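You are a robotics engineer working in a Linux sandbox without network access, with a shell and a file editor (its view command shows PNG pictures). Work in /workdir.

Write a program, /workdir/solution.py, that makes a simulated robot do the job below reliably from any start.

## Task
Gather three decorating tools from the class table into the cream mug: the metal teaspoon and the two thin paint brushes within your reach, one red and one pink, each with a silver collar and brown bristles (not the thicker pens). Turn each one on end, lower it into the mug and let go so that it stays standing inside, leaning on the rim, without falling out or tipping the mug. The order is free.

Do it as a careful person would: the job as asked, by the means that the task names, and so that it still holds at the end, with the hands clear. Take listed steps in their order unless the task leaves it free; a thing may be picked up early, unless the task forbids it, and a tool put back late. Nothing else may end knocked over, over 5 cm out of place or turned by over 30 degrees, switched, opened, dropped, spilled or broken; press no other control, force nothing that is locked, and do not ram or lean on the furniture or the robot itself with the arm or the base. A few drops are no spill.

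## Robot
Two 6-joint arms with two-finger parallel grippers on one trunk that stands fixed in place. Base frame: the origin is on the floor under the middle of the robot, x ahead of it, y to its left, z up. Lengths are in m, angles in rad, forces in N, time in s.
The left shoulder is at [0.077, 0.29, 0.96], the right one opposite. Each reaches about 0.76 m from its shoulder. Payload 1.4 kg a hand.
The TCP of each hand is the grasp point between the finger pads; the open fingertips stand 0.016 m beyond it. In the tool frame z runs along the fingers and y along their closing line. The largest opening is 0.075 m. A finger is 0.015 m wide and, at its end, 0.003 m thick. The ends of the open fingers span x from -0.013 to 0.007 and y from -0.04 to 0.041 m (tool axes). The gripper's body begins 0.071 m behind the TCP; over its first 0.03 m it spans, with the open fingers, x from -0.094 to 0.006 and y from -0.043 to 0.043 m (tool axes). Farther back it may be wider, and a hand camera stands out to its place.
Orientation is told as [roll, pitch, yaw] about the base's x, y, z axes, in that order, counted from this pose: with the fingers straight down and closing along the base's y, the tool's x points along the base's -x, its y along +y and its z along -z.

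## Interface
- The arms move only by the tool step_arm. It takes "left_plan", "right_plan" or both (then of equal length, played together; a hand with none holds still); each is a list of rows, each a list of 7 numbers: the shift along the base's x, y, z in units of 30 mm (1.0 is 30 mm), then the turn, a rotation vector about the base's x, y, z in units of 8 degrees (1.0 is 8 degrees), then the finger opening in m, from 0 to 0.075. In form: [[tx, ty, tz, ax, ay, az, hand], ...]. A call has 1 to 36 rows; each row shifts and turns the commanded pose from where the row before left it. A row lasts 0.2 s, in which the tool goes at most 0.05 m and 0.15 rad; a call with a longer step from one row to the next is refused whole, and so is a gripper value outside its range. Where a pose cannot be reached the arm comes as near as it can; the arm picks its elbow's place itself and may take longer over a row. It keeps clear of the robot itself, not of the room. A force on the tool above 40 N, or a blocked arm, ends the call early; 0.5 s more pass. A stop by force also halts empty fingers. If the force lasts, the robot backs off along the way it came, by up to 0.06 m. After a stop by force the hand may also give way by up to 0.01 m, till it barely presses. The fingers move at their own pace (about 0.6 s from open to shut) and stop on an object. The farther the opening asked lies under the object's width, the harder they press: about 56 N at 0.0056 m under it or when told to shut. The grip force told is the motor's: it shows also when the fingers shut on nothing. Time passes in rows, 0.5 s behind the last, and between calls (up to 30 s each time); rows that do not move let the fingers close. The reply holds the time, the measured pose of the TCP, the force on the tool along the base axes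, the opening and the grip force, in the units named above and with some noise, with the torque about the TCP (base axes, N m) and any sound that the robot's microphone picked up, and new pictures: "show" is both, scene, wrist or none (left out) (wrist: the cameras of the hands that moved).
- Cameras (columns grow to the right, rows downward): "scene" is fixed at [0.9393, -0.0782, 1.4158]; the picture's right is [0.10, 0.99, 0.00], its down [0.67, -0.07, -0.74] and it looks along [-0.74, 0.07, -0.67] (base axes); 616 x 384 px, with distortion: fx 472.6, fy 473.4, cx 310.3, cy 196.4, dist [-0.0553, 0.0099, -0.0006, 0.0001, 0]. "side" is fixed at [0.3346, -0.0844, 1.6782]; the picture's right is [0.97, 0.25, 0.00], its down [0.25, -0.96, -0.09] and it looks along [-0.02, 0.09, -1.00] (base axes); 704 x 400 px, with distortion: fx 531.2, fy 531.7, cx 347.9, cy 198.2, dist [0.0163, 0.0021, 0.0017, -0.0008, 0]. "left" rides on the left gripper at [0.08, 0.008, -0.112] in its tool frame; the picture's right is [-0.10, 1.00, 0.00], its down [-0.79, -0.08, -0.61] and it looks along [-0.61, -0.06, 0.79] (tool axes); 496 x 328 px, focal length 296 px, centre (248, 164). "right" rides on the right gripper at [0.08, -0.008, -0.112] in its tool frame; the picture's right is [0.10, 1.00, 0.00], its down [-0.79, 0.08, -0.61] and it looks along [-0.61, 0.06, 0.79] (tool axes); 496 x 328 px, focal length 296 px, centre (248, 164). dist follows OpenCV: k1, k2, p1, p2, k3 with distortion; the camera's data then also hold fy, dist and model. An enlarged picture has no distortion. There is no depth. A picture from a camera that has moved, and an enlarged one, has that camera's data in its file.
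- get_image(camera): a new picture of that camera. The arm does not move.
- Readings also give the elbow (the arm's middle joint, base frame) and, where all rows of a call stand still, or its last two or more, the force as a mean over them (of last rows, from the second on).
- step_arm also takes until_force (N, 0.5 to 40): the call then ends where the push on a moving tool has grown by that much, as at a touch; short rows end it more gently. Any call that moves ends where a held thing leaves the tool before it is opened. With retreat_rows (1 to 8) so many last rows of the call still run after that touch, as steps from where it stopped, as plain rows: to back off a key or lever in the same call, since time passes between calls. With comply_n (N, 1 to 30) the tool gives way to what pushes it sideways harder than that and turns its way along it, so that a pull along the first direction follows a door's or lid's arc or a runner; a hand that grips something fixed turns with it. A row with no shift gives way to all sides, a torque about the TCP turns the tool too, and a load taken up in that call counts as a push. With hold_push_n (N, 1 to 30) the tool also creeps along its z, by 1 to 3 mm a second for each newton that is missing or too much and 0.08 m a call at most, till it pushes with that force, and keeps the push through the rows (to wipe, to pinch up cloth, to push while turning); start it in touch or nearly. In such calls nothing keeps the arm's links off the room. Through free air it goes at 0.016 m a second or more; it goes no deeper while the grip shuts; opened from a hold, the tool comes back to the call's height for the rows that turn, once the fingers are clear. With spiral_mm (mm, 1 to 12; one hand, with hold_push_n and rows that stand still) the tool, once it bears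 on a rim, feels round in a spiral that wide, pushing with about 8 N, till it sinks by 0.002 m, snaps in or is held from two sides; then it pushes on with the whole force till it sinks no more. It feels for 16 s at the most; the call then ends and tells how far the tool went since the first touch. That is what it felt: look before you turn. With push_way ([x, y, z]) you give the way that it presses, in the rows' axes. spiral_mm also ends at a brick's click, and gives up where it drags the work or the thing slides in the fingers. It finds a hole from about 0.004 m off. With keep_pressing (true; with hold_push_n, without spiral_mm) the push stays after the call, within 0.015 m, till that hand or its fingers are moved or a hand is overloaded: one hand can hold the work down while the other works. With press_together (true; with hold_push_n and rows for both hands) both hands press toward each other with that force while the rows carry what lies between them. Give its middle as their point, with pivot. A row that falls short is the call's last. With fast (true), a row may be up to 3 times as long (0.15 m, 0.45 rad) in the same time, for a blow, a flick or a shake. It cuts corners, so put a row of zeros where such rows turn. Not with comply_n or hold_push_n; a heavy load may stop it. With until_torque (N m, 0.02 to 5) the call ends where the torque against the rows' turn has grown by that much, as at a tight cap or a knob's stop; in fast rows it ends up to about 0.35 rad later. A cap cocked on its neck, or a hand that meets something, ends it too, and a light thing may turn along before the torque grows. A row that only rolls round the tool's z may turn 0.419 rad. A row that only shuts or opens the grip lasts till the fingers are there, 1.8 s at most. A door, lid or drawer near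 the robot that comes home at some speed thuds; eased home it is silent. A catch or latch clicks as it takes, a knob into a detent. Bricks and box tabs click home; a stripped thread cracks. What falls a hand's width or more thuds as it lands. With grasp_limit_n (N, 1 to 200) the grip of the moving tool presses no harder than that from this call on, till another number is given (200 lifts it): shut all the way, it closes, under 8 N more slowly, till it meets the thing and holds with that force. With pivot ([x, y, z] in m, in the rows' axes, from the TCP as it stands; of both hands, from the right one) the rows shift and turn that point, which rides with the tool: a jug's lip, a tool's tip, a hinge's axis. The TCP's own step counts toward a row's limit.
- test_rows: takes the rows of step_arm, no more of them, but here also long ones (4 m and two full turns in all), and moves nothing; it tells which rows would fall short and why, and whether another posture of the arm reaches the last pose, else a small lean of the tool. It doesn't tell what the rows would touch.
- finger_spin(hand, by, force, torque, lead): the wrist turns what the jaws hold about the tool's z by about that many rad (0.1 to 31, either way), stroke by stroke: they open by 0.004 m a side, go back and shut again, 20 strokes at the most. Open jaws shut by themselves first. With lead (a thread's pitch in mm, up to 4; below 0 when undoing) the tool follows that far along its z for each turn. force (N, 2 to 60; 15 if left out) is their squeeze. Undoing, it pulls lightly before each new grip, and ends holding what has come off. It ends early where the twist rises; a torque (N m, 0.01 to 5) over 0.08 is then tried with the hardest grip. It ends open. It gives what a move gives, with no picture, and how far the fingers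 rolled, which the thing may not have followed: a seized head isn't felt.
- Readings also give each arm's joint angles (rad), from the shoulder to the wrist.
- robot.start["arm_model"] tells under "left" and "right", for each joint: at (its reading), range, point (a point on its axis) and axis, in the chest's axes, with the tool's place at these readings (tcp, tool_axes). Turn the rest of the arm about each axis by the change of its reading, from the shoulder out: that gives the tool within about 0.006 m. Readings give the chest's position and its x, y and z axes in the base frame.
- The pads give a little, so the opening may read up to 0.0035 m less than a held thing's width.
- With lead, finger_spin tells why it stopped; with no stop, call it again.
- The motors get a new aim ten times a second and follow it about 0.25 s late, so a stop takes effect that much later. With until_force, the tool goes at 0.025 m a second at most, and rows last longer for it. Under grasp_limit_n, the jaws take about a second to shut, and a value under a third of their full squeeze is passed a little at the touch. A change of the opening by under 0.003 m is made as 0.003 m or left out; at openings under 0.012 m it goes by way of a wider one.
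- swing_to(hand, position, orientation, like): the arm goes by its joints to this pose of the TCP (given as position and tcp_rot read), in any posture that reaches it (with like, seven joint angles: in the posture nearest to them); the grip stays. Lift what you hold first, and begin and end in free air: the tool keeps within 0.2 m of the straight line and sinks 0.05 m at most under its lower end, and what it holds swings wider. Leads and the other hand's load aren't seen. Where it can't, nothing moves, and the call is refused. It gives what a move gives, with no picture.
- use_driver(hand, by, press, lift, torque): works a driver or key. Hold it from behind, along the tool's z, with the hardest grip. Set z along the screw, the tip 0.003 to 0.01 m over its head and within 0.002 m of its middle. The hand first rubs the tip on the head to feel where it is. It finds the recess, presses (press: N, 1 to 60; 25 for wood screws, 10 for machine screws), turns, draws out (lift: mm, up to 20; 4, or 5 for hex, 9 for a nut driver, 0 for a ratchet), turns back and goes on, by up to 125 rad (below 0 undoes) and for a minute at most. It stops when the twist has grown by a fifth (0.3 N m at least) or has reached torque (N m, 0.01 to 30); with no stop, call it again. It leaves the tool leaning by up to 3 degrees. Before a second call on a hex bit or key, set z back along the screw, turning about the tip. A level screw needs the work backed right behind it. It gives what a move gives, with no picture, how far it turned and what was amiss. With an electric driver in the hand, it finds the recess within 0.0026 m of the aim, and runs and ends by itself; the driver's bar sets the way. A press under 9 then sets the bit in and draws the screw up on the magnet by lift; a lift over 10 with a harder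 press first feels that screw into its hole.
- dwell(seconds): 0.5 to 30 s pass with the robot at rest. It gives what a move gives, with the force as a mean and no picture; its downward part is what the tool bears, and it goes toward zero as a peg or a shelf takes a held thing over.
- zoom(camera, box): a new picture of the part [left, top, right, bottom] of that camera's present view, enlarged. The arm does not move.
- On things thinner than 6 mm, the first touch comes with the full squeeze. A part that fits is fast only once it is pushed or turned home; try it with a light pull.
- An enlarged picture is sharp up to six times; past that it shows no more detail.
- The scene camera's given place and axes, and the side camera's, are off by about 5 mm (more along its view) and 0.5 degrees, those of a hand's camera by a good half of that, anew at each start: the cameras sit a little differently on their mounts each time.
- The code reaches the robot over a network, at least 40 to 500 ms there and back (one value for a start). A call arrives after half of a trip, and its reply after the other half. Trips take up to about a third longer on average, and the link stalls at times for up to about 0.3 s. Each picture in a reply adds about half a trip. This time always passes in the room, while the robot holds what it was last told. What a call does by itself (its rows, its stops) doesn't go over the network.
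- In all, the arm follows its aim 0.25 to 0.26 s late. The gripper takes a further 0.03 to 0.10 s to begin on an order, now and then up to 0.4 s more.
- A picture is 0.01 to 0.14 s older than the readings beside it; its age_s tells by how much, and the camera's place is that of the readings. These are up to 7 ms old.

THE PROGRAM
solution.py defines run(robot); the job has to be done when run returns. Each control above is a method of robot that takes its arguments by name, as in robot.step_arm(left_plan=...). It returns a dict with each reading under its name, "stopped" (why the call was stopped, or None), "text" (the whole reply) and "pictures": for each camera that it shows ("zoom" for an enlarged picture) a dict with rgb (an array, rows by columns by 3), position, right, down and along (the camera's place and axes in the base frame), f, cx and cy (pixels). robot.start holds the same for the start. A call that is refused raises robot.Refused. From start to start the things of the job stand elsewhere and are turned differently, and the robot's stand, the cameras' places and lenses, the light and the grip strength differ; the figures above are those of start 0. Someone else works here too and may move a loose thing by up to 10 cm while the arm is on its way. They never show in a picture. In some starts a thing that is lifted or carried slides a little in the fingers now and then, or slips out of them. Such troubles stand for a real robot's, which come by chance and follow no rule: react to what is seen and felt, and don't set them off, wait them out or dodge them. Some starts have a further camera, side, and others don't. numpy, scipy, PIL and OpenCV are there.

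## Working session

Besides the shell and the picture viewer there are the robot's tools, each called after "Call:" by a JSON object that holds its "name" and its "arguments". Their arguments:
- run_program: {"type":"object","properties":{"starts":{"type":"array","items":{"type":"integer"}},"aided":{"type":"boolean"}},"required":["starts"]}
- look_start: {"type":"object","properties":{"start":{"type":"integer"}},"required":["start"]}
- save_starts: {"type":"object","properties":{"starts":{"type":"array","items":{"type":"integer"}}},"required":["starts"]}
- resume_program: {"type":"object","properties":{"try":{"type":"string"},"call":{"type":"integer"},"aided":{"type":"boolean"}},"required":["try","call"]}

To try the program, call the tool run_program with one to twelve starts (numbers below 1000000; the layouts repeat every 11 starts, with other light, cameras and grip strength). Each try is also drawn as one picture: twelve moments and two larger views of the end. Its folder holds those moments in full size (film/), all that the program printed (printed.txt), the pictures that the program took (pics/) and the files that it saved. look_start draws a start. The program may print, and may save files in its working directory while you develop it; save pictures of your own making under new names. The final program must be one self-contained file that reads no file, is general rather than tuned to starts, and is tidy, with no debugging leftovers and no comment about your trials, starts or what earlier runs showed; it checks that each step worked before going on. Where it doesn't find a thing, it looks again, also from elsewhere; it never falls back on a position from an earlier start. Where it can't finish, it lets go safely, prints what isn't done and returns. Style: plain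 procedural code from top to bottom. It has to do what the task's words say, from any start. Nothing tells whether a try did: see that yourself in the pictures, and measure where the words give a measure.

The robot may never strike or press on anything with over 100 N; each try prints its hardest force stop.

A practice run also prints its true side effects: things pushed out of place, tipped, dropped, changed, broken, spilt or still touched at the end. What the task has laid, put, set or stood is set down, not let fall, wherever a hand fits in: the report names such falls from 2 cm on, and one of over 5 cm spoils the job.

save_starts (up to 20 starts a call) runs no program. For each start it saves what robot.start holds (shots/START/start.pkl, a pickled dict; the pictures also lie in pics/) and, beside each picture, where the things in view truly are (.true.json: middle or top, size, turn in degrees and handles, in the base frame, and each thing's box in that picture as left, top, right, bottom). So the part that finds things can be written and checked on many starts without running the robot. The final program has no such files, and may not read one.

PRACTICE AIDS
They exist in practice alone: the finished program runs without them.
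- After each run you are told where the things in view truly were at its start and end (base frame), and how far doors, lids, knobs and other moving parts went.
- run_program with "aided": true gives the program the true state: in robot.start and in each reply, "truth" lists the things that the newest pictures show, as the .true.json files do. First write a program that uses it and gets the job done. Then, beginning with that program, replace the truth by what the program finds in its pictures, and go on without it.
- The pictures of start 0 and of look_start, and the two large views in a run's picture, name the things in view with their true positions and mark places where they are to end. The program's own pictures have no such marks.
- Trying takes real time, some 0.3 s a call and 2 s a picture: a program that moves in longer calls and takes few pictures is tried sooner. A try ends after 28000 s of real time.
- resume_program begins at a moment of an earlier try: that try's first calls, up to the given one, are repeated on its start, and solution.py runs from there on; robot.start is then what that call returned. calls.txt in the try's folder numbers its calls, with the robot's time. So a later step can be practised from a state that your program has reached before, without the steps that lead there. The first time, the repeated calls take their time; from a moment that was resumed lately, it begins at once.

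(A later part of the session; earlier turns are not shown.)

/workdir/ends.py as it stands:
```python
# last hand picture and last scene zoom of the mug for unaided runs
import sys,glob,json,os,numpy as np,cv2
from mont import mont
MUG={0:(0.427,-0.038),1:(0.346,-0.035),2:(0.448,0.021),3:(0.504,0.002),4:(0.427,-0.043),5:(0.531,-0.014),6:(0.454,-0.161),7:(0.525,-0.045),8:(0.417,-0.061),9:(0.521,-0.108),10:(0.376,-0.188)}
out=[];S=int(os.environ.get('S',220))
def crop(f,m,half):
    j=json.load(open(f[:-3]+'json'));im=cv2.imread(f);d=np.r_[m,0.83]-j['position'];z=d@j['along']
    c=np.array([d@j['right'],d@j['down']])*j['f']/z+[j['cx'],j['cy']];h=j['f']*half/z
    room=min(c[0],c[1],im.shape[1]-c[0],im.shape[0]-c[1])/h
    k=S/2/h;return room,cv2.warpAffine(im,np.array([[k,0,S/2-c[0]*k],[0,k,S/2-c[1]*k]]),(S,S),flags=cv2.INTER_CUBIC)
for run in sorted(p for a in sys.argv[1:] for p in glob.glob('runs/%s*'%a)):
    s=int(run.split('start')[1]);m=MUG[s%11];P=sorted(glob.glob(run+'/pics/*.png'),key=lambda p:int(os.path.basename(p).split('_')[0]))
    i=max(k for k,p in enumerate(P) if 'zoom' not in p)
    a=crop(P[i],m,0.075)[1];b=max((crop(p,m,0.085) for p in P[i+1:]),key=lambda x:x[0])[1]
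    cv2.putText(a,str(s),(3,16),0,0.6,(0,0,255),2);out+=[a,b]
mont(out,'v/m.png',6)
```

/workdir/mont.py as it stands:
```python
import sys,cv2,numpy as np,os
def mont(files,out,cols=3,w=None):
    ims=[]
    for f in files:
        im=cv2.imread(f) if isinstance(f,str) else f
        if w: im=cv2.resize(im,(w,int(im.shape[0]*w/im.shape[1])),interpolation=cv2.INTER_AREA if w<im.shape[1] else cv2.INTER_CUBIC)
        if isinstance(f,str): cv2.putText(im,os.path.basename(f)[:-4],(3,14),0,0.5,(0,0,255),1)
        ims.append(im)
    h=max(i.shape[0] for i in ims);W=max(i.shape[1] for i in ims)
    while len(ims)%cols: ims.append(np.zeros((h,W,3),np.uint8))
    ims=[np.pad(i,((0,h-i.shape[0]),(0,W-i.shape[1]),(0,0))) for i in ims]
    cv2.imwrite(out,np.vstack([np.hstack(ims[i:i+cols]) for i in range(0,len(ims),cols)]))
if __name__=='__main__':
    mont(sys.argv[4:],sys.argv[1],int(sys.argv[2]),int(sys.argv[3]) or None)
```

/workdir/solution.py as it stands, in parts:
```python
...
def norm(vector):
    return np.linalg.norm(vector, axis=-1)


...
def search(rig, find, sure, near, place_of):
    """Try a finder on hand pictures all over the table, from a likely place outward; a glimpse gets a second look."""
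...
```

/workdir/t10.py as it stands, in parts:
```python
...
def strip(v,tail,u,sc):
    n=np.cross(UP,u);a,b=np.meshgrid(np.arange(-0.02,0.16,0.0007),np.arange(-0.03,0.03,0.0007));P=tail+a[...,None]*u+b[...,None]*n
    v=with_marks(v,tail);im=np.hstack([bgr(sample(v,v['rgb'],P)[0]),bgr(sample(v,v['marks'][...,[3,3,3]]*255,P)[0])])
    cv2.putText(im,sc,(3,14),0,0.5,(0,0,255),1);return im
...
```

View /workdir/v/m.png

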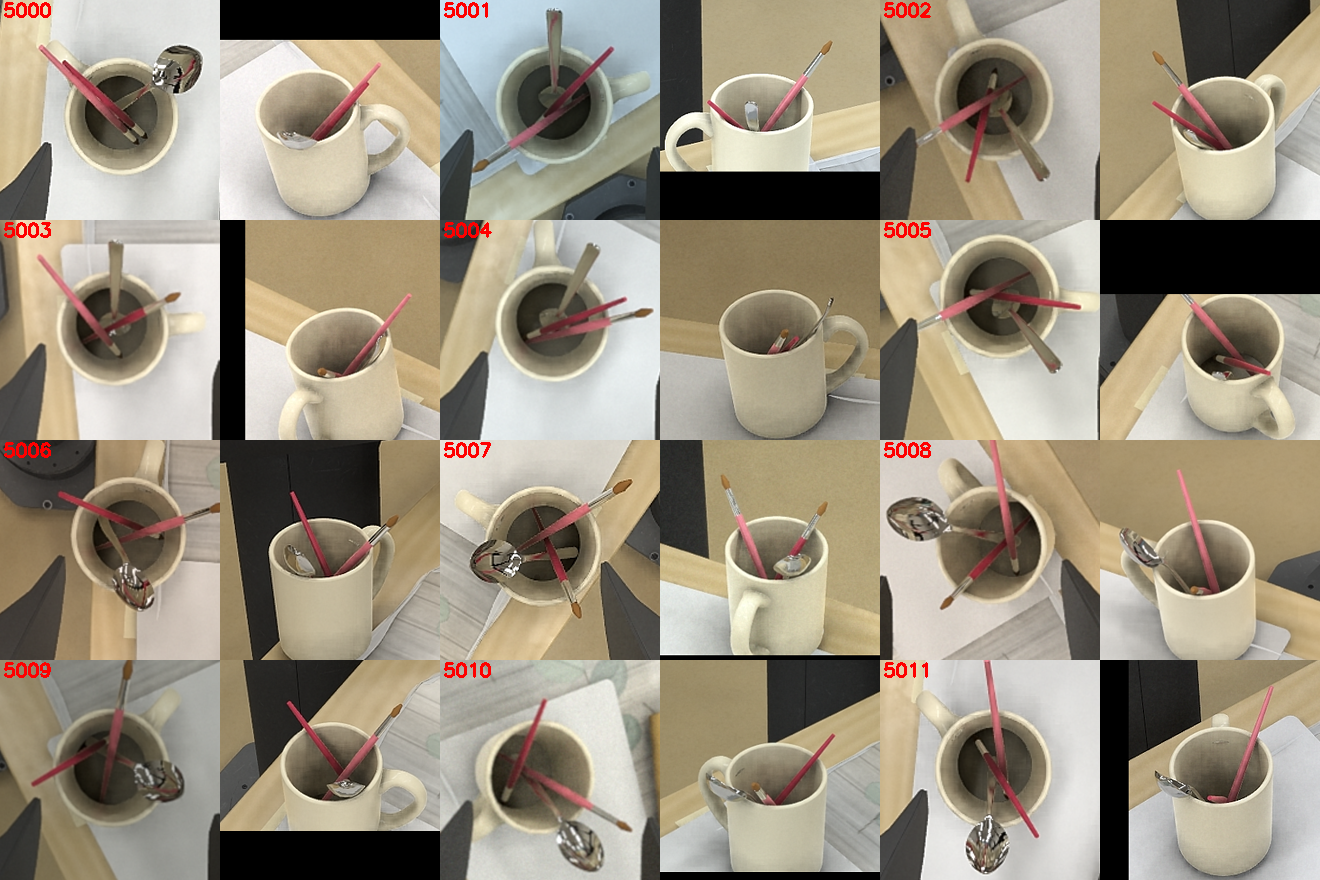

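Call:
{"name": "run_program", "arguments": {"starts": [700001,711013,722025,733037,744049,755061,766073,777085,788097,799109,810121,821133]}}

```text
start 700001: the program ran to its end; ended at 337 s after 160 calls; force stops 0; side effects: none; picture: runs/043_start700001/film.png
truly, at the start (base frame, m): paint brush middle [0.339, 0.177, 0.733], turned 56.0 degrees; desk mug top [0.531, -0.014, 0.739], turned -118.0 degrees; paint brush middle [0.475, 0.175, 0.733], turned -70.0 degrees; teaspoon middle [0.646, -0.147, 0.739], turned -175.0 degrees; dusting pouch middle [0.406, 0.353, 0.78], turned 125.0 degrees; fluted pastry cutter middle [0.462, 0.312, 0.748], turned 45.0 degrees; cornflour pot middle [0.406, 0.353, 0.749], turned 45.0 degrees; mug middle [0.523, -0.029, 0.779], turned -118.0 degrees; white paper sheet middle [0.213, 0.323, 0.73], its own corners [[0.24, 0.166, 0.73], [0.371, 0.304, 0.73], [0.186, 0.48, 0.73], [0.055, 0.342, 0.73]], 100% lying open; large round pastry cutter middle [0.54, 0.266, 0.745], turned 45.0 degrees; plain cupcake middle [0.328, 0.462, 0.763], turned -68.0 degrees; cupcake box lid middle [0.337, 0.518, 0.793], turned to -0.0 degrees (shut 0.0, open 125.0); buttercream tub lid middle [0.538, 0.424, 0.772], turned 145.0 degrees; buttercream tub middle [0.538, 0.424, 0.751], turned 145.0 degrees; work mat middle [0.608, -0.066, 0.731], turned 45.0 degrees; plain cupcake middle [0.385, 0.517, 0.763], turned 9.0 degrees
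truly, at the end (base frame, m): paint brush middle [0.514, -0.012, 0.803], turned 30.0 degrees; desk mug top [0.532, -0.014, 0.739], turned -118.0 degrees; paint brush middle [0.537, -0.008, 0.794], turned -155.0 degrees; teaspoon middle [0.541, -0.038, 0.805], turned -101.0 degrees; cupcake box lid middle [0.337, 0.518, 0.793], turned to -0.0 degrees (shut 0.0, open 125.0); plain cupcake middle [0.273, 0.519, 0.763], turned 138.0 degrees; plain cupcake middle [0.33, 0.574, 0.763], turned -145.0 degrees; cupcake box middle [0.329, 0.518, 0.765], turned 44.0 degrees; plain cupcake middle [0.328, 0.462, 0.763], turned -68.0 degrees; large mint fondant bag middle [0.082, 0.677, 0.74], turned 135.0 degrees; plain cupcake middle [0.385, 0.517, 0.763], turned 9.0 degrees; wooden rolling pin middle [0.072, 0.473, 0.743], turned 49.0 degrees; mobile phone middle [-0.005, 0.508, 0.734], turned 49.0 degrees; dusting pouch middle [0.053, 0.842, 0.776], turned 165.0 degrees
truly, parts that move: cupcake box lid turns from 0 (shut) to 125 (open) degrees: -0 at the start, -0 to -0 on the way, -0 at the end
The teaspoon and both brushes stand in the mug.

start 711013: the program ran to its end; ended at 319 s after 175 calls; force stops 0; side effects: none; picture: runs/043_start711013/film.png
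truly, at the start (base frame, m): paint brush middle [0.47, 0.178, 0.733], turned 14.0 degrees; desk mug top [0.454, -0.161, 0.739], turned 146.0 degrees; paint brush middle [0.527, 0.034, 0.733], turned 40.0 degrees; teaspoon middle [0.454, -0.271, 0.739], turned 164.0 degrees; wooden rolling pin middle [0.485, 0.584, 0.743], turned 4.0 degrees; mug middle [0.439, -0.151, 0.779], turned 146.0 degrees; white paper sheet middle [0.479, 0.378, 0.73], its own corners [[0.387, 0.248, 0.73], [0.577, 0.253, 0.73], [0.571, 0.508, 0.73], [0.381, 0.503, 0.73]], 100% lying open; mobile phone middle [0.456, 0.662, 0.734], turned 4.0 degrees; work mat middle [0.483, -0.176, 0.731], turned 0.0 degrees; plain cupcake middle [0.66, 0.474, 0.763], turned 93.0 degrees; plain cupcake middle [0.658, 0.395, 0.763], turned -113.0 degrees; mobile phone middle [0.449, 0.802, 0.734], turned -1.0 degrees; cupcake box lid middle [0.704, 0.429, 0.793], turned to -0.0 degrees (shut 0.0, open 125.0); wooden rolling pin middle [0.61, -0.179, 0.743], turned 80.0 degrees; cupcake box middle [0.699, 0.434, 0.765], turned -1.0 degrees; large mint fondant bag middle [0.636, 0.721, 0.74], turned 90.0 degrees
truly, at the end (base frame, m): paint brush middle [0.451, -0.135, 0.809], turned -97.0 degrees; desk mug top [0.456, -0.158, 0.739], turned 146.0 degrees; paint brush middle [0.45, -0.164, 0.794], turned 42.0 degrees; teaspoon middle [0.464, -0.181, 0.805], turned -73.0 degrees
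truly, parts that move: cupcake box lid turns from 0 (shut) to 125 (open) degrees: -0 at the start, -0 to -0 on the way, -0 at the end
The teaspoon and both brushes stand in the mug.

start 722025: the program ran to its end; ended at 282 s after 163 calls; force stops 0; side effects: none; picture: runs/043_start722025/film.png
truly, at the start (base frame, m): paint brush middle [0.556, 0.253, 0.733], turned 173.0 degrees; desk mug top [0.525, -0.045, 0.739], turned -106.0 degrees; paint brush middle [0.531, 0.138, 0.733], turned 44.0 degrees; teaspoon middle [0.564, -0.322, 0.738], turned -79.0 degrees; mug middle [0.52, -0.062, 0.779], turned -106.0 degrees; wooden rolling pin middle [0.585, 0.634, 0.743], turned 4.0 degrees; work mat middle [0.583, -0.126, 0.731], turned 0.0 degrees; white paper sheet middle [0.579, 0.428, 0.73], its own corners [[0.487, 0.298, 0.73], [0.677, 0.303, 0.73], [0.671, 0.558, 0.73], [0.481, 0.553, 0.73]], 100% lying open; mobile phone middle [0.556, 0.712, 0.734], turned 4.0 degrees; mobile phone middle [0.549, 0.852, 0.734], turned -1.0 degrees; wooden rolling pin middle [0.71, -0.129, 0.743], turned 80.0 degrees
truly, at the end (base frame, m): paint brush middle [0.539, -0.039, 0.804], turned 51.0 degrees; desk mug top [0.525, -0.045, 0.739], turned -106.0 degrees; paint brush middle [0.522, -0.037, 0.794], turned -43.0 degrees; teaspoon middle [0.526, -0.023, 0.803], turned -87.0 degrees
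truly, parts that move: cupcake box lid turns from 0 (shut) to 125 (open) degrees: -0 at the start, -0 to -0 on the way, -0 at the end; plain cupcake box lid turns from 0 (shut) to 125 (open) degrees: 143.2 at the start, 143.2 to 143.2 on the way, 143.2 at the end
The teaspoon and both brushes stand in the mug.

start 733037: the program ran to its end; ended at 282 s after 148 calls; force stops 0; side effects: none; picture: runs/043_start733037/film.png
truly, at the start (base frame, m): paint brush middle [0.262, 0.193, 0.733], turned 60.0 degrees; desk mug top [0.417, -0.061, 0.739], turned 134.0 degrees; paint brush middle [0.37, 0.17, 0.733], turned -177.0 degrees; teaspoon middle [0.575, -0.1, 0.739], turned 65.0 degrees; mug middle [0.405, -0.048, 0.779], turned 134.0 degrees; dusting pouch middle [0.335, 0.353, 0.78], turned 125.0 degrees; fluted pastry cutter middle [0.391, 0.312, 0.748], turned 45.0 degrees; work mat middle [0.537, -0.066, 0.731], turned 45.0 degrees; large round pastry cutter middle [0.469, 0.266, 0.745], turned 45.0 degrees; cornflour pot middle [0.335, 0.353, 0.749], turned 45.0 degrees; buttercream tub lid middle [0.467, 0.424, 0.772], turned 145.0 degrees; glass ramekin middle [0.557, 0.303, 0.749], turned 45.0 degrees; white paper sheet middle [0.142, 0.323, 0.73], its own corners [[0.17, 0.166, 0.73], [0.3, 0.304, 0.73], [0.115, 0.48, 0.73], [-0.015, 0.342, 0.73]], 100% lying open; dusting pouch middle [0.617, 0.152, 0.774], turned 85.0 degrees; buttercream tub middle [0.467, 0.424, 0.751], turned 145.0 degrees; wooden rolling pin middle [0.629, 0.022, 0.743], turned 125.0 degrees
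truly, at the end (base frame, m): paint brush middle [0.403, -0.066, 0.803], turned -136.0 degrees; desk mug top [0.417, -0.06, 0.739], turned 134.0 degrees; paint brush middle [0.416, -0.07, 0.794], turned 120.0 degrees; teaspoon middle [0.438, -0.071, 0.803], turned 154.0 degrees; cupcake box lid middle [0.266, 0.518, 0.793], turned to -0.0 degrees (shut 0.0, open 125.0); plain cupcake middle [0.259, 0.574, 0.763], turned -145.0 degrees; plain cupcake middle [0.202, 0.519, 0.763], turned 138.0 degrees; cupcake box middle [0.258, 0.518, 0.765], turned 44.0 degrees; large mint fondant bag middle [0.011, 0.677, 0.74], turned 135.0 degrees; dusting pouch middle [0.335, 0.353, 0.78], turned 125.0 degrees; wooden rolling pin middle [0.001, 0.473, 0.743], turned 49.0 degrees; gel pen middle [0.463, 0.605, 0.735], turned 37.0 degrees; bottle photo prop middle [0.306, 0.82, 0.732], turned 41.0 degrees
truly, parts that move: cupcake box lid turns from 0 (shut) to 125 (open) degrees: -0 at the start, -0 to -0 on the way, -0 at the end
The teaspoon and both brushes stand in the mug.

start 744049: the program ran to its end; ended at 410 s after 245 calls; force stops 0; side effects: none; picture: runs/043_start744049/film.png
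truly, at the start (base frame, m): paint brush middle [0.492, 0.172, 0.733], turned -28.0 degrees; desk mug top [0.521, -0.108, 0.739], turned 3.0 degrees; paint brush middle [0.585, 0.023, 0.733], turned -161.0 degrees; teaspoon middle [0.627, -0.235, 0.739], turned 88.0 degrees; mug middle [0.539, -0.107, 0.779], turned 3.0 degrees; work mat middle [0.583, -0.176, 0.731], turned 0.0 degrees; white paper sheet middle [0.579, 0.378, 0.73], its own corners [[0.487, 0.248, 0.73], [0.677, 0.253, 0.73], [0.671, 0.508, 0.73], [0.481, 0.503, 0.73]], 100% lying open; dusting pouch middle [0.737, 0.263, 0.78], turned 80.0 degrees; fluted pastry cutter middle [0.747, 0.194, 0.748], turned 0.0 degrees; cornflour pot middle [0.737, 0.263, 0.749], turned 0.0 degrees; large round pastry cutter middle [0.77, 0.107, 0.745], turned 0.0 degrees
truly, at the end (base frame, m): paint brush middle [0.514, -0.084, 0.809], turned -90.0 degrees; desk mug top [0.523, -0.106, 0.739], turned 3.0 degrees; paint brush middle [0.527, -0.114, 0.795], turned -79.0 degrees; teaspoon middle [0.542, -0.122, 0.804], turned 135.0 degrees
truly, parts that move: cupcake box lid turns from 0 (shut) to 125 (open) degrees: -0 at the start, -0 to -0 on the way, -0 at the end
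The teaspoon: it had to be laid down nearer first.
The teaspoon: it no longer lay where it had been seen.
The teaspoon and both brushes stand in the mug.

start 755061: the program ran to its end; ended at 307 s after 176 calls; force stops 0; side effects: none; picture: runs/043_start755061/film.png
truly, at the start (base frame, m): paint brush middle [0.412, 0.157, 0.733], turned 178.0 degrees; desk mug top [0.376, -0.188, 0.739], turned 118.0 degrees; paint brush middle [0.424, -0.008, 0.733], turned 32.0 degrees; teaspoon middle [0.485, -0.291, 0.739], turned 84.0 degrees; mug middle [0.368, -0.172, 0.779], turned 118.0 degrees; work mat middle [0.433, -0.226, 0.731], turned 0.0 degrees; wooden rolling pin middle [0.56, -0.229, 0.743], turned 80.0 degrees; dusting pouch middle [0.587, 0.213, 0.78], turned 80.0 degrees; white paper sheet middle [0.429, 0.328, 0.73], its own corners [[0.337, 0.198, 0.73], [0.527, 0.203, 0.73], [0.521, 0.458, 0.73], [0.331, 0.453, 0.73]], 100% lying open; fluted pastry cutter middle [0.597, 0.144, 0.748], turned 0.0 degrees; cornflour pot middle [0.587, 0.213, 0.749], turned 0.0 degrees; large round pastry cutter middle [0.62, 0.057, 0.745], turned 0.0 degrees; dusting pouch middle [0.644, -0.128, 0.774], turned 40.0 degrees; yellow fondant bag middle [0.647, -0.269, 0.74], turned 2.0 degrees; cornflour pot middle [0.644, -0.128, 0.749], turned 0.0 degrees; glass ramekin middle [0.708, 0.021, 0.749], turned 0.0 degrees
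truly, at the end (base frame, m): paint brush middle [0.39, -0.182, 0.803], turned 51.0 degrees; desk mug top [0.375, -0.187, 0.739], turned 118.0 degrees; paint brush middle [0.381, -0.182, 0.794], turned -135.0 degrees; teaspoon middle [0.374, -0.164, 0.803], turned -88.0 degrees
truly, parts that move: cupcake box lid turns from 0 (shut) to 125 (open) degrees: -0 at the start, -0 to -0 on the way, -0 at the end; plain cupcake box lid turns from 0 (shut) to 125 (open) degrees: 143.2 at the start, 143.2 to 143.2 on the way, 143.2 at the end
The teaspoon and both brushes stand in the mug.

start 766073: the program ran to its end; ended at 306 s after 148 calls; force stops 0; side effects: none; picture: runs/043_start766073/film.png
truly, at the start (base frame, m): paint brush middle [0.29, 0.136, 0.733], turned 59.0 degrees; desk mug top [0.428, -0.025, 0.739], turned 20.0 degrees; paint brush middle [0.397, 0.128, 0.733], turned 47.0 degrees; teaspoon middle [0.532, -0.138, 0.739], turned 7.0 degrees; mug middle [0.445, -0.019, 0.779], turned 20.0 degrees; work mat middle [0.537, -0.066, 0.731], turned 45.0 degrees; dusting pouch middle [0.335, 0.353, 0.78], turned 125.0 degrees; fluted pastry cutter middle [0.391, 0.312, 0.748], turned 45.0 degrees; cornflour pot middle [0.335, 0.353, 0.749], turned 45.0 degrees; large round pastry cutter middle [0.469, 0.266, 0.745], turned 45.0 degrees; white paper sheet middle [0.142, 0.323, 0.73], its own corners [[0.17, 0.166, 0.73], [0.3, 0.304, 0.73], [0.115, 0.48, 0.73], [-0.015, 0.342, 0.73]], 100% lying open; wooden rolling pin middle [0.629, 0.022, 0.743], turned 125.0 degrees; buttercream tub lid middle [0.467, 0.424, 0.772], turned 145.0 degrees; plain cupcake middle [0.257, 0.462, 0.763], turned -68.0 degrees; glass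 ramekin middle [0.557, 0.303, 0.749], turned 45.0 degrees; dusting pouch middle [0.617, 0.152, 0.774], turned 85.0 degrees
truly, at the end (base frame, m): paint brush middle [0.437, -0.013, 0.803], turned 34.0 degrees; desk mug top [0.428, -0.025, 0.739], turned 20.0 degrees; paint brush middle [0.435, -0.03, 0.795], turned -62.0 degrees; teaspoon middle [0.447, -0.04, 0.804], turned 148.0 degrees; cupcake box lid middle [0.266, 0.518, 0.793], turned to -0.0 degrees (shut 0.0, open 125.0); plain cupcake middle [0.259, 0.574, 0.763], turned -145.0 degrees; plain cupcake middle [0.202, 0.519, 0.763], turned 138.0 degrees; cupcake box middle [0.258, 0.518, 0.765], turned 44.0 degrees; plain cupcake middle [0.314, 0.517, 0.763], turned 9.0 degrees; plain cupcake middle [0.257, 0.462, 0.763], turned -68.0 degrees; large mint fondant bag middle [0.011, 0.677, 0.74], turned 135.0 degrees; dusting pouch middle [0.335, 0.353, 0.78], turned 125.0 degrees; wooden rolling pin middle [0.001, 0.473, 0.743], turned 49.0 degrees; gel pen middle [0.463, 0.605, 0.735], turned 37.0 degrees
truly, parts that move: cupcake box lid turns from 0 (shut) to 125 (open) degrees: -0 at the start, -0 to -0 on the way, -0 at the end
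The teaspoon and both brushes stand in the mug.

start 777085: the program ran to its end; ended at 294 s after 150 calls; force stops 0; side effects: none; picture: runs/043_start777085/film.png
truly, at the start (base frame, m): paint brush middle [0.306, 0.213, 0.733], turned 7.0 degrees; desk mug top [0.346, -0.035, 0.738], turned 122.0 degrees; paint brush middle [0.409, 0.127, 0.733], turned -107.0 degrees; teaspoon middle [0.517, -0.127, 0.739], turned 119.0 degrees; mug middle [0.335, -0.018, 0.778], turned 122.0 degrees; fluted pastry cutter middle [0.391, 0.312, 0.748], turned 45.0 degrees; large round pastry cutter middle [0.469, 0.266, 0.745], turned 45.0 degrees; dusting pouch middle [0.335, 0.353, 0.78], turned 125.0 degrees; cornflour pot middle [0.335, 0.353, 0.749], turned 45.0 degrees; glass ramekin middle [0.557, 0.303, 0.749], turned 45.0 degrees; work mat middle [0.537, -0.066, 0.731], turned 45.0 degrees; buttercream tub lid middle [0.467, 0.424, 0.772], turned 145.0 degrees; dusting pouch middle [0.617, 0.152, 0.774], turned 85.0 degrees; buttercream tub middle [0.467, 0.424, 0.751], turned 145.0 degrees; cornflour pot middle [0.617, 0.152, 0.749], turned 45.0 degrees; crumpled cling film middle [0.557, 0.403, 0.74], turned 65.0 degrees
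truly, at the end (base frame, m): paint brush middle [0.348, -0.047, 0.803], turned -95.0 degrees; desk mug top [0.346, -0.034, 0.738], turned 122.0 degrees; paint brush middle [0.338, -0.041, 0.794], turned 91.0 degrees; teaspoon middle [0.341, -0.007, 0.803], turned 60.0 degrees; cupcake box lid middle [0.266, 0.518, 0.793], turned to -0.0 degrees (shut 0.0, open 125.0); plain cupcake middle [0.259, 0.574, 0.763], turned -145.0 degrees; plain cupcake middle [0.202, 0.519, 0.763], turned 138.0 degrees; cupcake box middle [0.258, 0.518, 0.765], turned 44.0 degrees; plain cupcake middle [0.314, 0.517, 0.763], turned 9.0 degrees; plain cupcake middle [0.257, 0.462, 0.763], turned -68.0 degrees; large mint fondant bag middle [0.011, 0.677, 0.74], turned 135.0 degrees; wooden rolling pin middle [0.001, 0.473, 0.743], turned 49.0 degrees; dusting pouch middle [0.335, 0.353, 0.78], turned 125.0 degrees
truly, parts that move: cupcake box lid turns from 0 (shut) to 125 (open) degrees: -0 at the start, -0 to -0 on the way, -0 at the end
The teaspoon and both brushes stand in the mug.

start 788097: the program ran to its end; ended at 289 s after 170 calls; force stops 0; side effects: none; picture: runs/043_start788097/film.png
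truly, at the start (base frame, m): paint brush middle [0.64, 0.139, 0.733], turned 89.0 degrees; desk mug top [0.448, 0.021, 0.739], turned -45.0 degrees; paint brush middle [0.535, 0.17, 0.733], turned -156.0 degrees; teaspoon middle [0.346, -0.149, 0.739], turned -173.0 degrees; work mat middle [0.429, -0.113, 0.731], turned -45.0 degrees; mug middle [0.461, 0.009, 0.779], turned -45.0 degrees; wooden rolling pin middle [0.517, -0.205, 0.743], turned 35.0 degrees; yellow fondant bag middle [0.55, -0.294, 0.74], turned -43.0 degrees; dusting pouch middle [0.647, -0.192, 0.774], turned -5.0 degrees; cornflour pot middle [0.647, -0.192, 0.749], turned -45.0 degrees; large round pastry cutter middle [0.762, -0.045, 0.745], turned -45.0 degrees
truly, at the end (base frame, m): paint brush middle [0.434, 0.032, 0.804], turned -174.0 degrees; desk mug top [0.449, 0.023, 0.739], turned -45.0 degrees; paint brush middle [0.444, 0.014, 0.795], turned -83.0 degrees; teaspoon middle [0.47, 0.018, 0.803], turned -180.0 degrees; plain cupcake box lid middle [0.375, -0.577, 0.862], turned to 143.2 degrees (shut 0.0, open 125.0); plain cupcake middle [0.346, -0.689, 0.763], turned -45.0 degrees; plain cupcake middle [0.348, -0.768, 0.763], turned 109.0 degrees; plain cupcake box middle [0.387, -0.728, 0.765], turned 2.0 degrees; plain cupcake middle [0.425, -0.687, 0.763], turned 32.0 degrees
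truly, parts that move: plain cupcake box lid turns from 0 (shut) to 125 (open) degrees: 143.2 at the start, 143.2 to 143.2 on the way, 143.2 at the end; cupcake box lid turns from 0 (shut) to 125 (open) degrees: -0 at the start, -0 to -0 on the way, -0 at the end
The teaspoon and both brushes stand in the mug.

start 799109: the program ran to its end; ended at 306 s after 177 calls; force stops 0; side effects: none; picture: runs/043_start799109/film.png
truly, at the start (base frame, m): paint brush middle [0.515, 0.319, 0.733], turned 16.0 degrees; desk mug top [0.504, 0.002, 0.739], turned -91.0 degrees; paint brush middle [0.522, 0.15, 0.733], turned -166.0 degrees; teaspoon middle [0.581, -0.177, 0.739], turned -172.0 degrees; mug middle [0.504, -0.016, 0.779], turned -91.0 degrees; work mat middle [0.583, -0.076, 0.731], turned 0.0 degrees; white paper sheet middle [0.579, 0.478, 0.73], its own corners [[0.487, 0.348, 0.73], [0.677, 0.353, 0.73], [0.671, 0.608, 0.73], [0.481, 0.603, 0.73]], 100% lying open; dusting pouch middle [0.737, 0.363, 0.78], turned 80.0 degrees; fluted pastry cutter middle [0.747, 0.294, 0.748], turned 0.0 degrees; cornflour pot middle [0.737, 0.363, 0.749], turned 0.0 degrees; wooden rolling pin middle [0.71, -0.079, 0.743], turned 80.0 degrees; large round pastry cutter middle [0.77, 0.207, 0.745], turned 0.0 degrees
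truly, at the end (base frame, m): paint brush middle [0.483, 0.005, 0.807], turned -33.0 degrees; desk mug top [0.505, 0.003, 0.739], turned -90.0 degrees; paint brush middle [0.51, 0.009, 0.795], turned 23.0 degrees; teaspoon middle [0.519, -0.018, 0.805], turned -81.0 degrees
truly, parts that move: plain cupcake box lid turns from 0 (shut) to 125 (open) degrees: 143.2 at the start, 143.2 to 143.2 on the way, 143.2 at the end; cupcake box lid turns from 0 (shut) to 125 (open) degrees: -0 at the start, -0 to -0 on the way, -0 at the end
The teaspoon and both brushes stand in the mug.

start 810121: the program ran to its end; ended at 340 s after 177 calls; force stops 0; side effects: none; picture: runs/043_start810121/film.png
truly, at the start (base frame, m): paint brush middle [0.298, 0.215, 0.733], turned 13.0 degrees; desk mug top [0.427, -0.043, 0.739], turned 70.0 degrees; paint brush middle [0.372, 0.072, 0.733], turned 51.0 degrees; teaspoon middle [0.523, -0.142, 0.739], turned -66.0 degrees; mug middle [0.433, -0.026, 0.779], turned 70.0 degrees; work mat middle [0.537, -0.066, 0.731], turned 45.0 degrees; dusting pouch middle [0.335, 0.353, 0.78], turned 125.0 degrees; fluted pastry cutter middle [0.391, 0.312, 0.748], turned 45.0 degrees; large round pastry cutter middle [0.469, 0.266, 0.745], turned 45.0 degrees; cornflour pot middle [0.335, 0.353, 0.749], turned 45.0 degrees; wooden rolling pin middle [0.629, 0.022, 0.743], turned 125.0 degrees; white paper sheet middle [0.142, 0.323, 0.73], its own corners [[0.17, 0.166, 0.73], [0.3, 0.304, 0.73], [0.115, 0.48, 0.73], [-0.015, 0.342, 0.73]], 100% lying open; dusting pouch middle [0.617, 0.152, 0.774], turned 85.0 degrees; buttercream tub lid middle [0.467, 0.424, 0.772], turned 145.0 degrees; glass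 ramekin middle [0.557, 0.303, 0.749], turned 45.0 degrees; plain cupcake middle [0.257, 0.462, 0.763], turned -68.0 degrees
truly, at the end (base frame, m): paint brush middle [0.433, -0.056, 0.803], turned -64.0 degrees; desk mug top [0.426, -0.044, 0.739], turned 69.0 degrees; paint brush middle [0.418, -0.038, 0.794], turned -73.0 degrees; teaspoon middle [0.455, -0.044, 0.807], turned 140.0 degrees; cupcake box lid middle [0.266, 0.518, 0.793], turned to -0.0 degrees (shut 0.0, open 125.0); plain cupcake middle [0.259, 0.574, 0.763], turned -145.0 degrees; plain cupcake middle [0.202, 0.519, 0.763], turned 138.0 degrees; cupcake box middle [0.258, 0.518, 0.765], turned 44.0 degrees; plain cupcake middle [0.314, 0.517, 0.763], turned 9.0 degrees; plain cupcake middle [0.257, 0.462, 0.763], turned -68.0 degrees; wooden rolling pin middle [0.001, 0.473, 0.743], turned 49.0 degrees; dusting pouch middle [0.335, 0.353, 0.78], turned 125.0 degrees
truly, parts that move: cupcake box lid turns from 0 (shut) to 125 (open) degrees: -0 at the start, -0 to -0 on the way, -0 at the end
The teaspoon: it no longer lay where it had been seen.
The teaspoon and both brushes stand in the mug.

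start 821133: the program ran to its end; ended at 330 s after 163 calls; force stops 0; side effects: none; picture: runs/043_start821133/film.png
truly, at the start (base frame, m): paint brush middle [0.339, 0.177, 0.733], turned 56.0 degrees; desk mug top [0.531, -0.014, 0.739], turned -118.0 degrees; paint brush middle [0.475, 0.175, 0.733], turned -70.0 degrees; teaspoon middle [0.646, -0.147, 0.739], turned -175.0 degrees; dusting pouch middle [0.406, 0.353, 0.78], turned 125.0 degrees; fluted pastry cutter middle [0.462, 0.312, 0.748], turned 45.0 degrees; cornflour pot middle [0.406, 0.353, 0.749], turned 45.0 degrees; large round pastry cutter middle [0.54, 0.266, 0.745], turned 45.0 degrees; white paper sheet middle [0.213, 0.323, 0.73], its own corners [[0.24, 0.166, 0.73], [0.371, 0.304, 0.73], [0.186, 0.48, 0.73], [0.055, 0.342, 0.73]], 100% lying open; mug middle [0.523, -0.029, 0.779], turned -118.0 degrees; plain cupcake middle [0.328, 0.462, 0.763], turned -68.0 degrees; buttercream tub lid middle [0.538, 0.424, 0.772], turned 145.0 degrees; glass ramekin middle [0.628, 0.303, 0.749], turned 45.0 degrees; buttercream tub middle [0.538, 0.424, 0.751], turned 145.0 degrees; cupcake box lid middle [0.337, 0.518, 0.793], turned to -0.0 degrees (shut 0.0, open 125.0); dusting pouch middle [0.687, 0.152, 0.774], turned 85.0 degrees
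truly, at the end (base frame, m): paint brush middle [0.53, 0.001, 0.803], turned 74.0 degrees; desk mug top [0.531, -0.013, 0.739], turned -118.0 degrees; paint brush middle [0.539, 0.005, 0.8], turned -129.0 degrees; teaspoon middle [0.538, -0.037, 0.805], turned -84.0 degrees; cupcake box lid middle [0.337, 0.518, 0.793], turned to -0.0 degrees (shut 0.0, open 125.0); plain cupcake middle [0.273, 0.519, 0.763], turned 138.0 degrees; plain cupcake middle [0.33, 0.574, 0.763], turned -145.0 degrees; cupcake box middle [0.329, 0.518, 0.765], turned 44.0 degrees; large mint fondant bag middle [0.082, 0.677, 0.74], turned 135.0 degrees; plain cupcake middle [0.328, 0.462, 0.763], turned -68.0 degrees; plain cupcake middle [0.385, 0.517, 0.763], turned 9.0 degrees; wooden rolling pin middle [0.072, 0.473, 0.743], turned 49.0 degrees; mobile phone middle [-0.005, 0.508, 0.734], turned 49.0 degrees; dusting pouch middle [0.053, 0.842, 0.776], turned 165.0 degrees
truly, parts that move: cupcake box lid turns from 0 (shut) to 125 (open) degrees: -0 at the start, -0 to -0 on the way, -0 at the end
The teaspoon and both brushes stand in the mug.
```

```bash
cd /workdir; python3 ends.py 043; cmp solution.py dev/backup/solution_042.py && echo same
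```

```text
same
```

View /workdir/v/m.png

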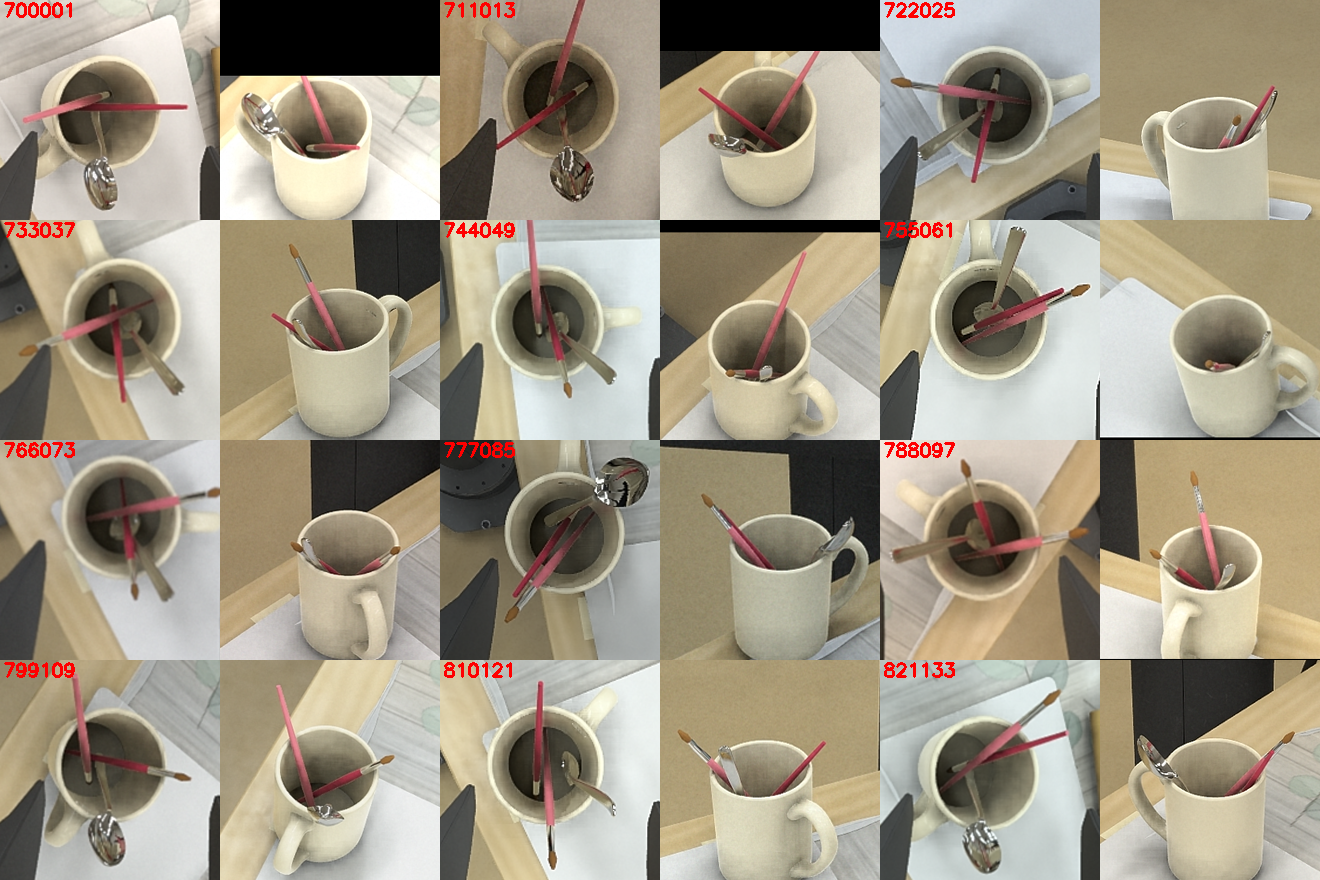

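View /workdir/runs/043_start744049/film.png

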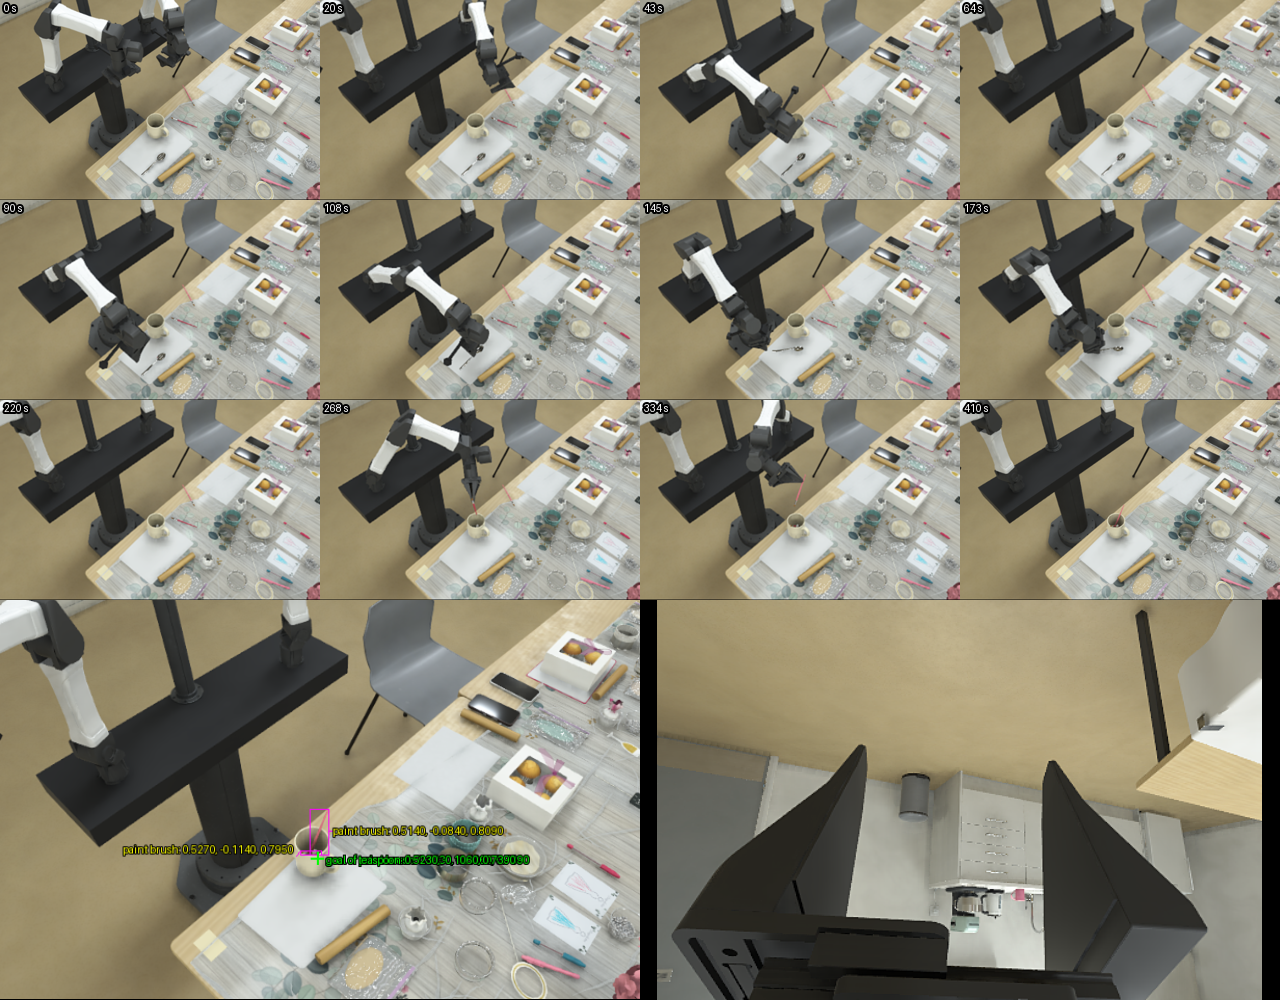

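```bash
cd /workdir && cat > t85.py <<'EOF'
import numpy as np
# start: mug start xy, mug end xy, pink xyz yaw, red xyz yaw (from the run reports; mm)
D='''5000 454 -161 458 -163 443 -161 803 -36 451 -159 794 -31
5001 525 -45 525 -45 517 -31 803 87 525 -53 794 105
5002 417 -61 418 -61 408 -70 803 -129 415 -74 797 98
5003 521 -108 521 -106 505 -100 803 -55 529 -103 794 30
5004 376 -188 375 -186 392 -185 804 44 383 -183 794 -134
5005 428 -25 428 -25 414 -30 804 -131 435 -22 794 -166
5006 346 -35 346 -35 349 -21 801 68 332 -29 794 26
5007 448 21 447 26 437 14 803 -163 441 33 795 100
5008 504 2 505 3 490 -3 803 50 512 6 795 19
5009 427 -43 429 -42 423 -29 803 99 406 -37 798 56
5010 531 -14 531 -13 545 -13 803 -12 518 -9 795 -72
700001 531 -14 532 -14 514 -12 803 30 537 -8 794 -155
711013 454 -161 456 -158 451 -135 809 -97 450 -164 794 42
722025 525 -45 525 -45 539 -39 804 51 522 -37 794 -43
733037 417 -61 417 -60 403 -66 803 -136 416 -70 794 120
744049 521 -108 523 -106 514 -84 809 -90 527 -114 795 -79
755061 376 -188 375 -187 390 -182 803 51 381 -182 794 -135
766073 428 -25 428 -25 437 -13 803 34 435 -30 795 -62
777085 346 -35 346 -34 348 -47 803 -95 338 -41 794 91
788097 448 21 449 23 434 32 804 -174 444 14 795 -83
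799109 504 2 505 3 483 5 807 -33 510 9 795 23
810121 427 -43 426 -44 433 -56 803 -64 418 -38 794 -73
821133 531 -14 531 -13 530 1 803 74 539 5 800 -129'''
for l in D.splitlines():
    v=np.array(l.split(),float);m=v[3:5];o=[]
    for (x,y,z,a),L in((v[5:9],156),(v[9:13],136)):
        el=np.arcsin((z-739.5)/(L/2));u=np.array([np.cos(np.radians(a)),np.sin(np.radians(a))])*(827-z)/np.tan(el)
        o.append(max(np.linalg.norm([x,y]+s*u-m) for s in(1,-1)))
    print(int(v[0]),'mug moved %.0f'%np.linalg.norm(m-v[1:3]),'shaft at rim height: pink %.0f red %.0f'%tuple(o),end=' | ')
EOF
python3 t85.py; echo; python3 - <<'EOF'
import ast,re
s=open('/workdir/solution.py').read();t=ast.parse(s)
names=[n.name for n in t.body if isinstance(n,ast.FunctionDef)]+[x.id for n in t.body if isinstance(n,ast.Assign) for tg in n.targets for x in ast.walk(tg) if isinstance(x,ast.Name)]
print('unused:',[n for n in names if len(re.findall(r'\b%s\b'%n,s))<2])
print('imports:',[l for l in s.splitlines() if re.match(r'\s*(import|from) ',l)])
print('prints:',[l.strip() for l in s.splitlines() if 'print(' in l])
print('suspect:',[l.strip() for l in s.splitlines() if re.search(r'\bopen\(|pickle|truth|debug|trial|TODO|imwrite',l)])
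EOF
cmp solution.py runs/043_start821133/solution.py && cmp solution.py runs/042_start5000/solution.py && echo "tested file = final file"
```

```text
5000 mug moved 4 shaft at rim height: pink 31 red 33 | 5001 mug moved 0 shaft at rim height: pink 32 red 32 | 5002 mug moved 1 shaft at rim height: pink 30 red 32 | 5003 mug moved 2 shaft at rim height: pink 33 red 33 | 5004 mug moved 2 shaft at rim height: pink 31 red 33 | 5005 mug moved 0 shaft at rim height: pink 30 red 32 | 5006 mug moved 0 shaft at rim height: pink 34 red 36 | 5007 mug moved 5 shaft at rim height: pink 31 red 31 | 5008 mug moved 1 shaft at rim height: pink 32 red 30 | 5009 mug moved 2 shaft at rim height: pink 31 red 34 | 5010 mug moved 1 shaft at rim height: pink 31 red 32 | 700001 mug moved 1 shaft at rim height: pink 33 red 32 | 711013 mug moved 4 shaft at rim height: pink 32 red 33 | 722025 mug moved 0 shaft at rim height: pink 30 red 32 | 733037 mug moved 1 shaft at rim height: pink 32 red 33 | 744049 mug moved 3 shaft at rim height: pink 32 red 31 | 755061 mug moved 1 shaft at rim height: pink 32 red 32 | 766073 mug moved 0 shaft at rim height: pink 32 red 31 | 777085 mug moved 1 shaft at rim height: pink 30 red 33 | 788097 mug moved 2 shaft at rim height: pink 31 red 32 | 799109 mug moved 1 shaft at rim height: pink 33 red 30 | 810121 mug moved 1 shaft at rim height: pink 31 red 33 | 821133 mug moved 1 shaft at rim height: pink 31 red 33 | 
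unused: []
imports: ['from functools import partial', 'import cv2', 'import numpy as np', 'from scipy.optimize import least_squares', 'from scipy.spatial.transform import Rotation']
prints: ['print(f"The {name}: {trouble}.")', 'print(f"Not done: {part}.")', 'print("The teaspoon and both brushes stand in the mug.")']
suspect: []
tested file = final file
```

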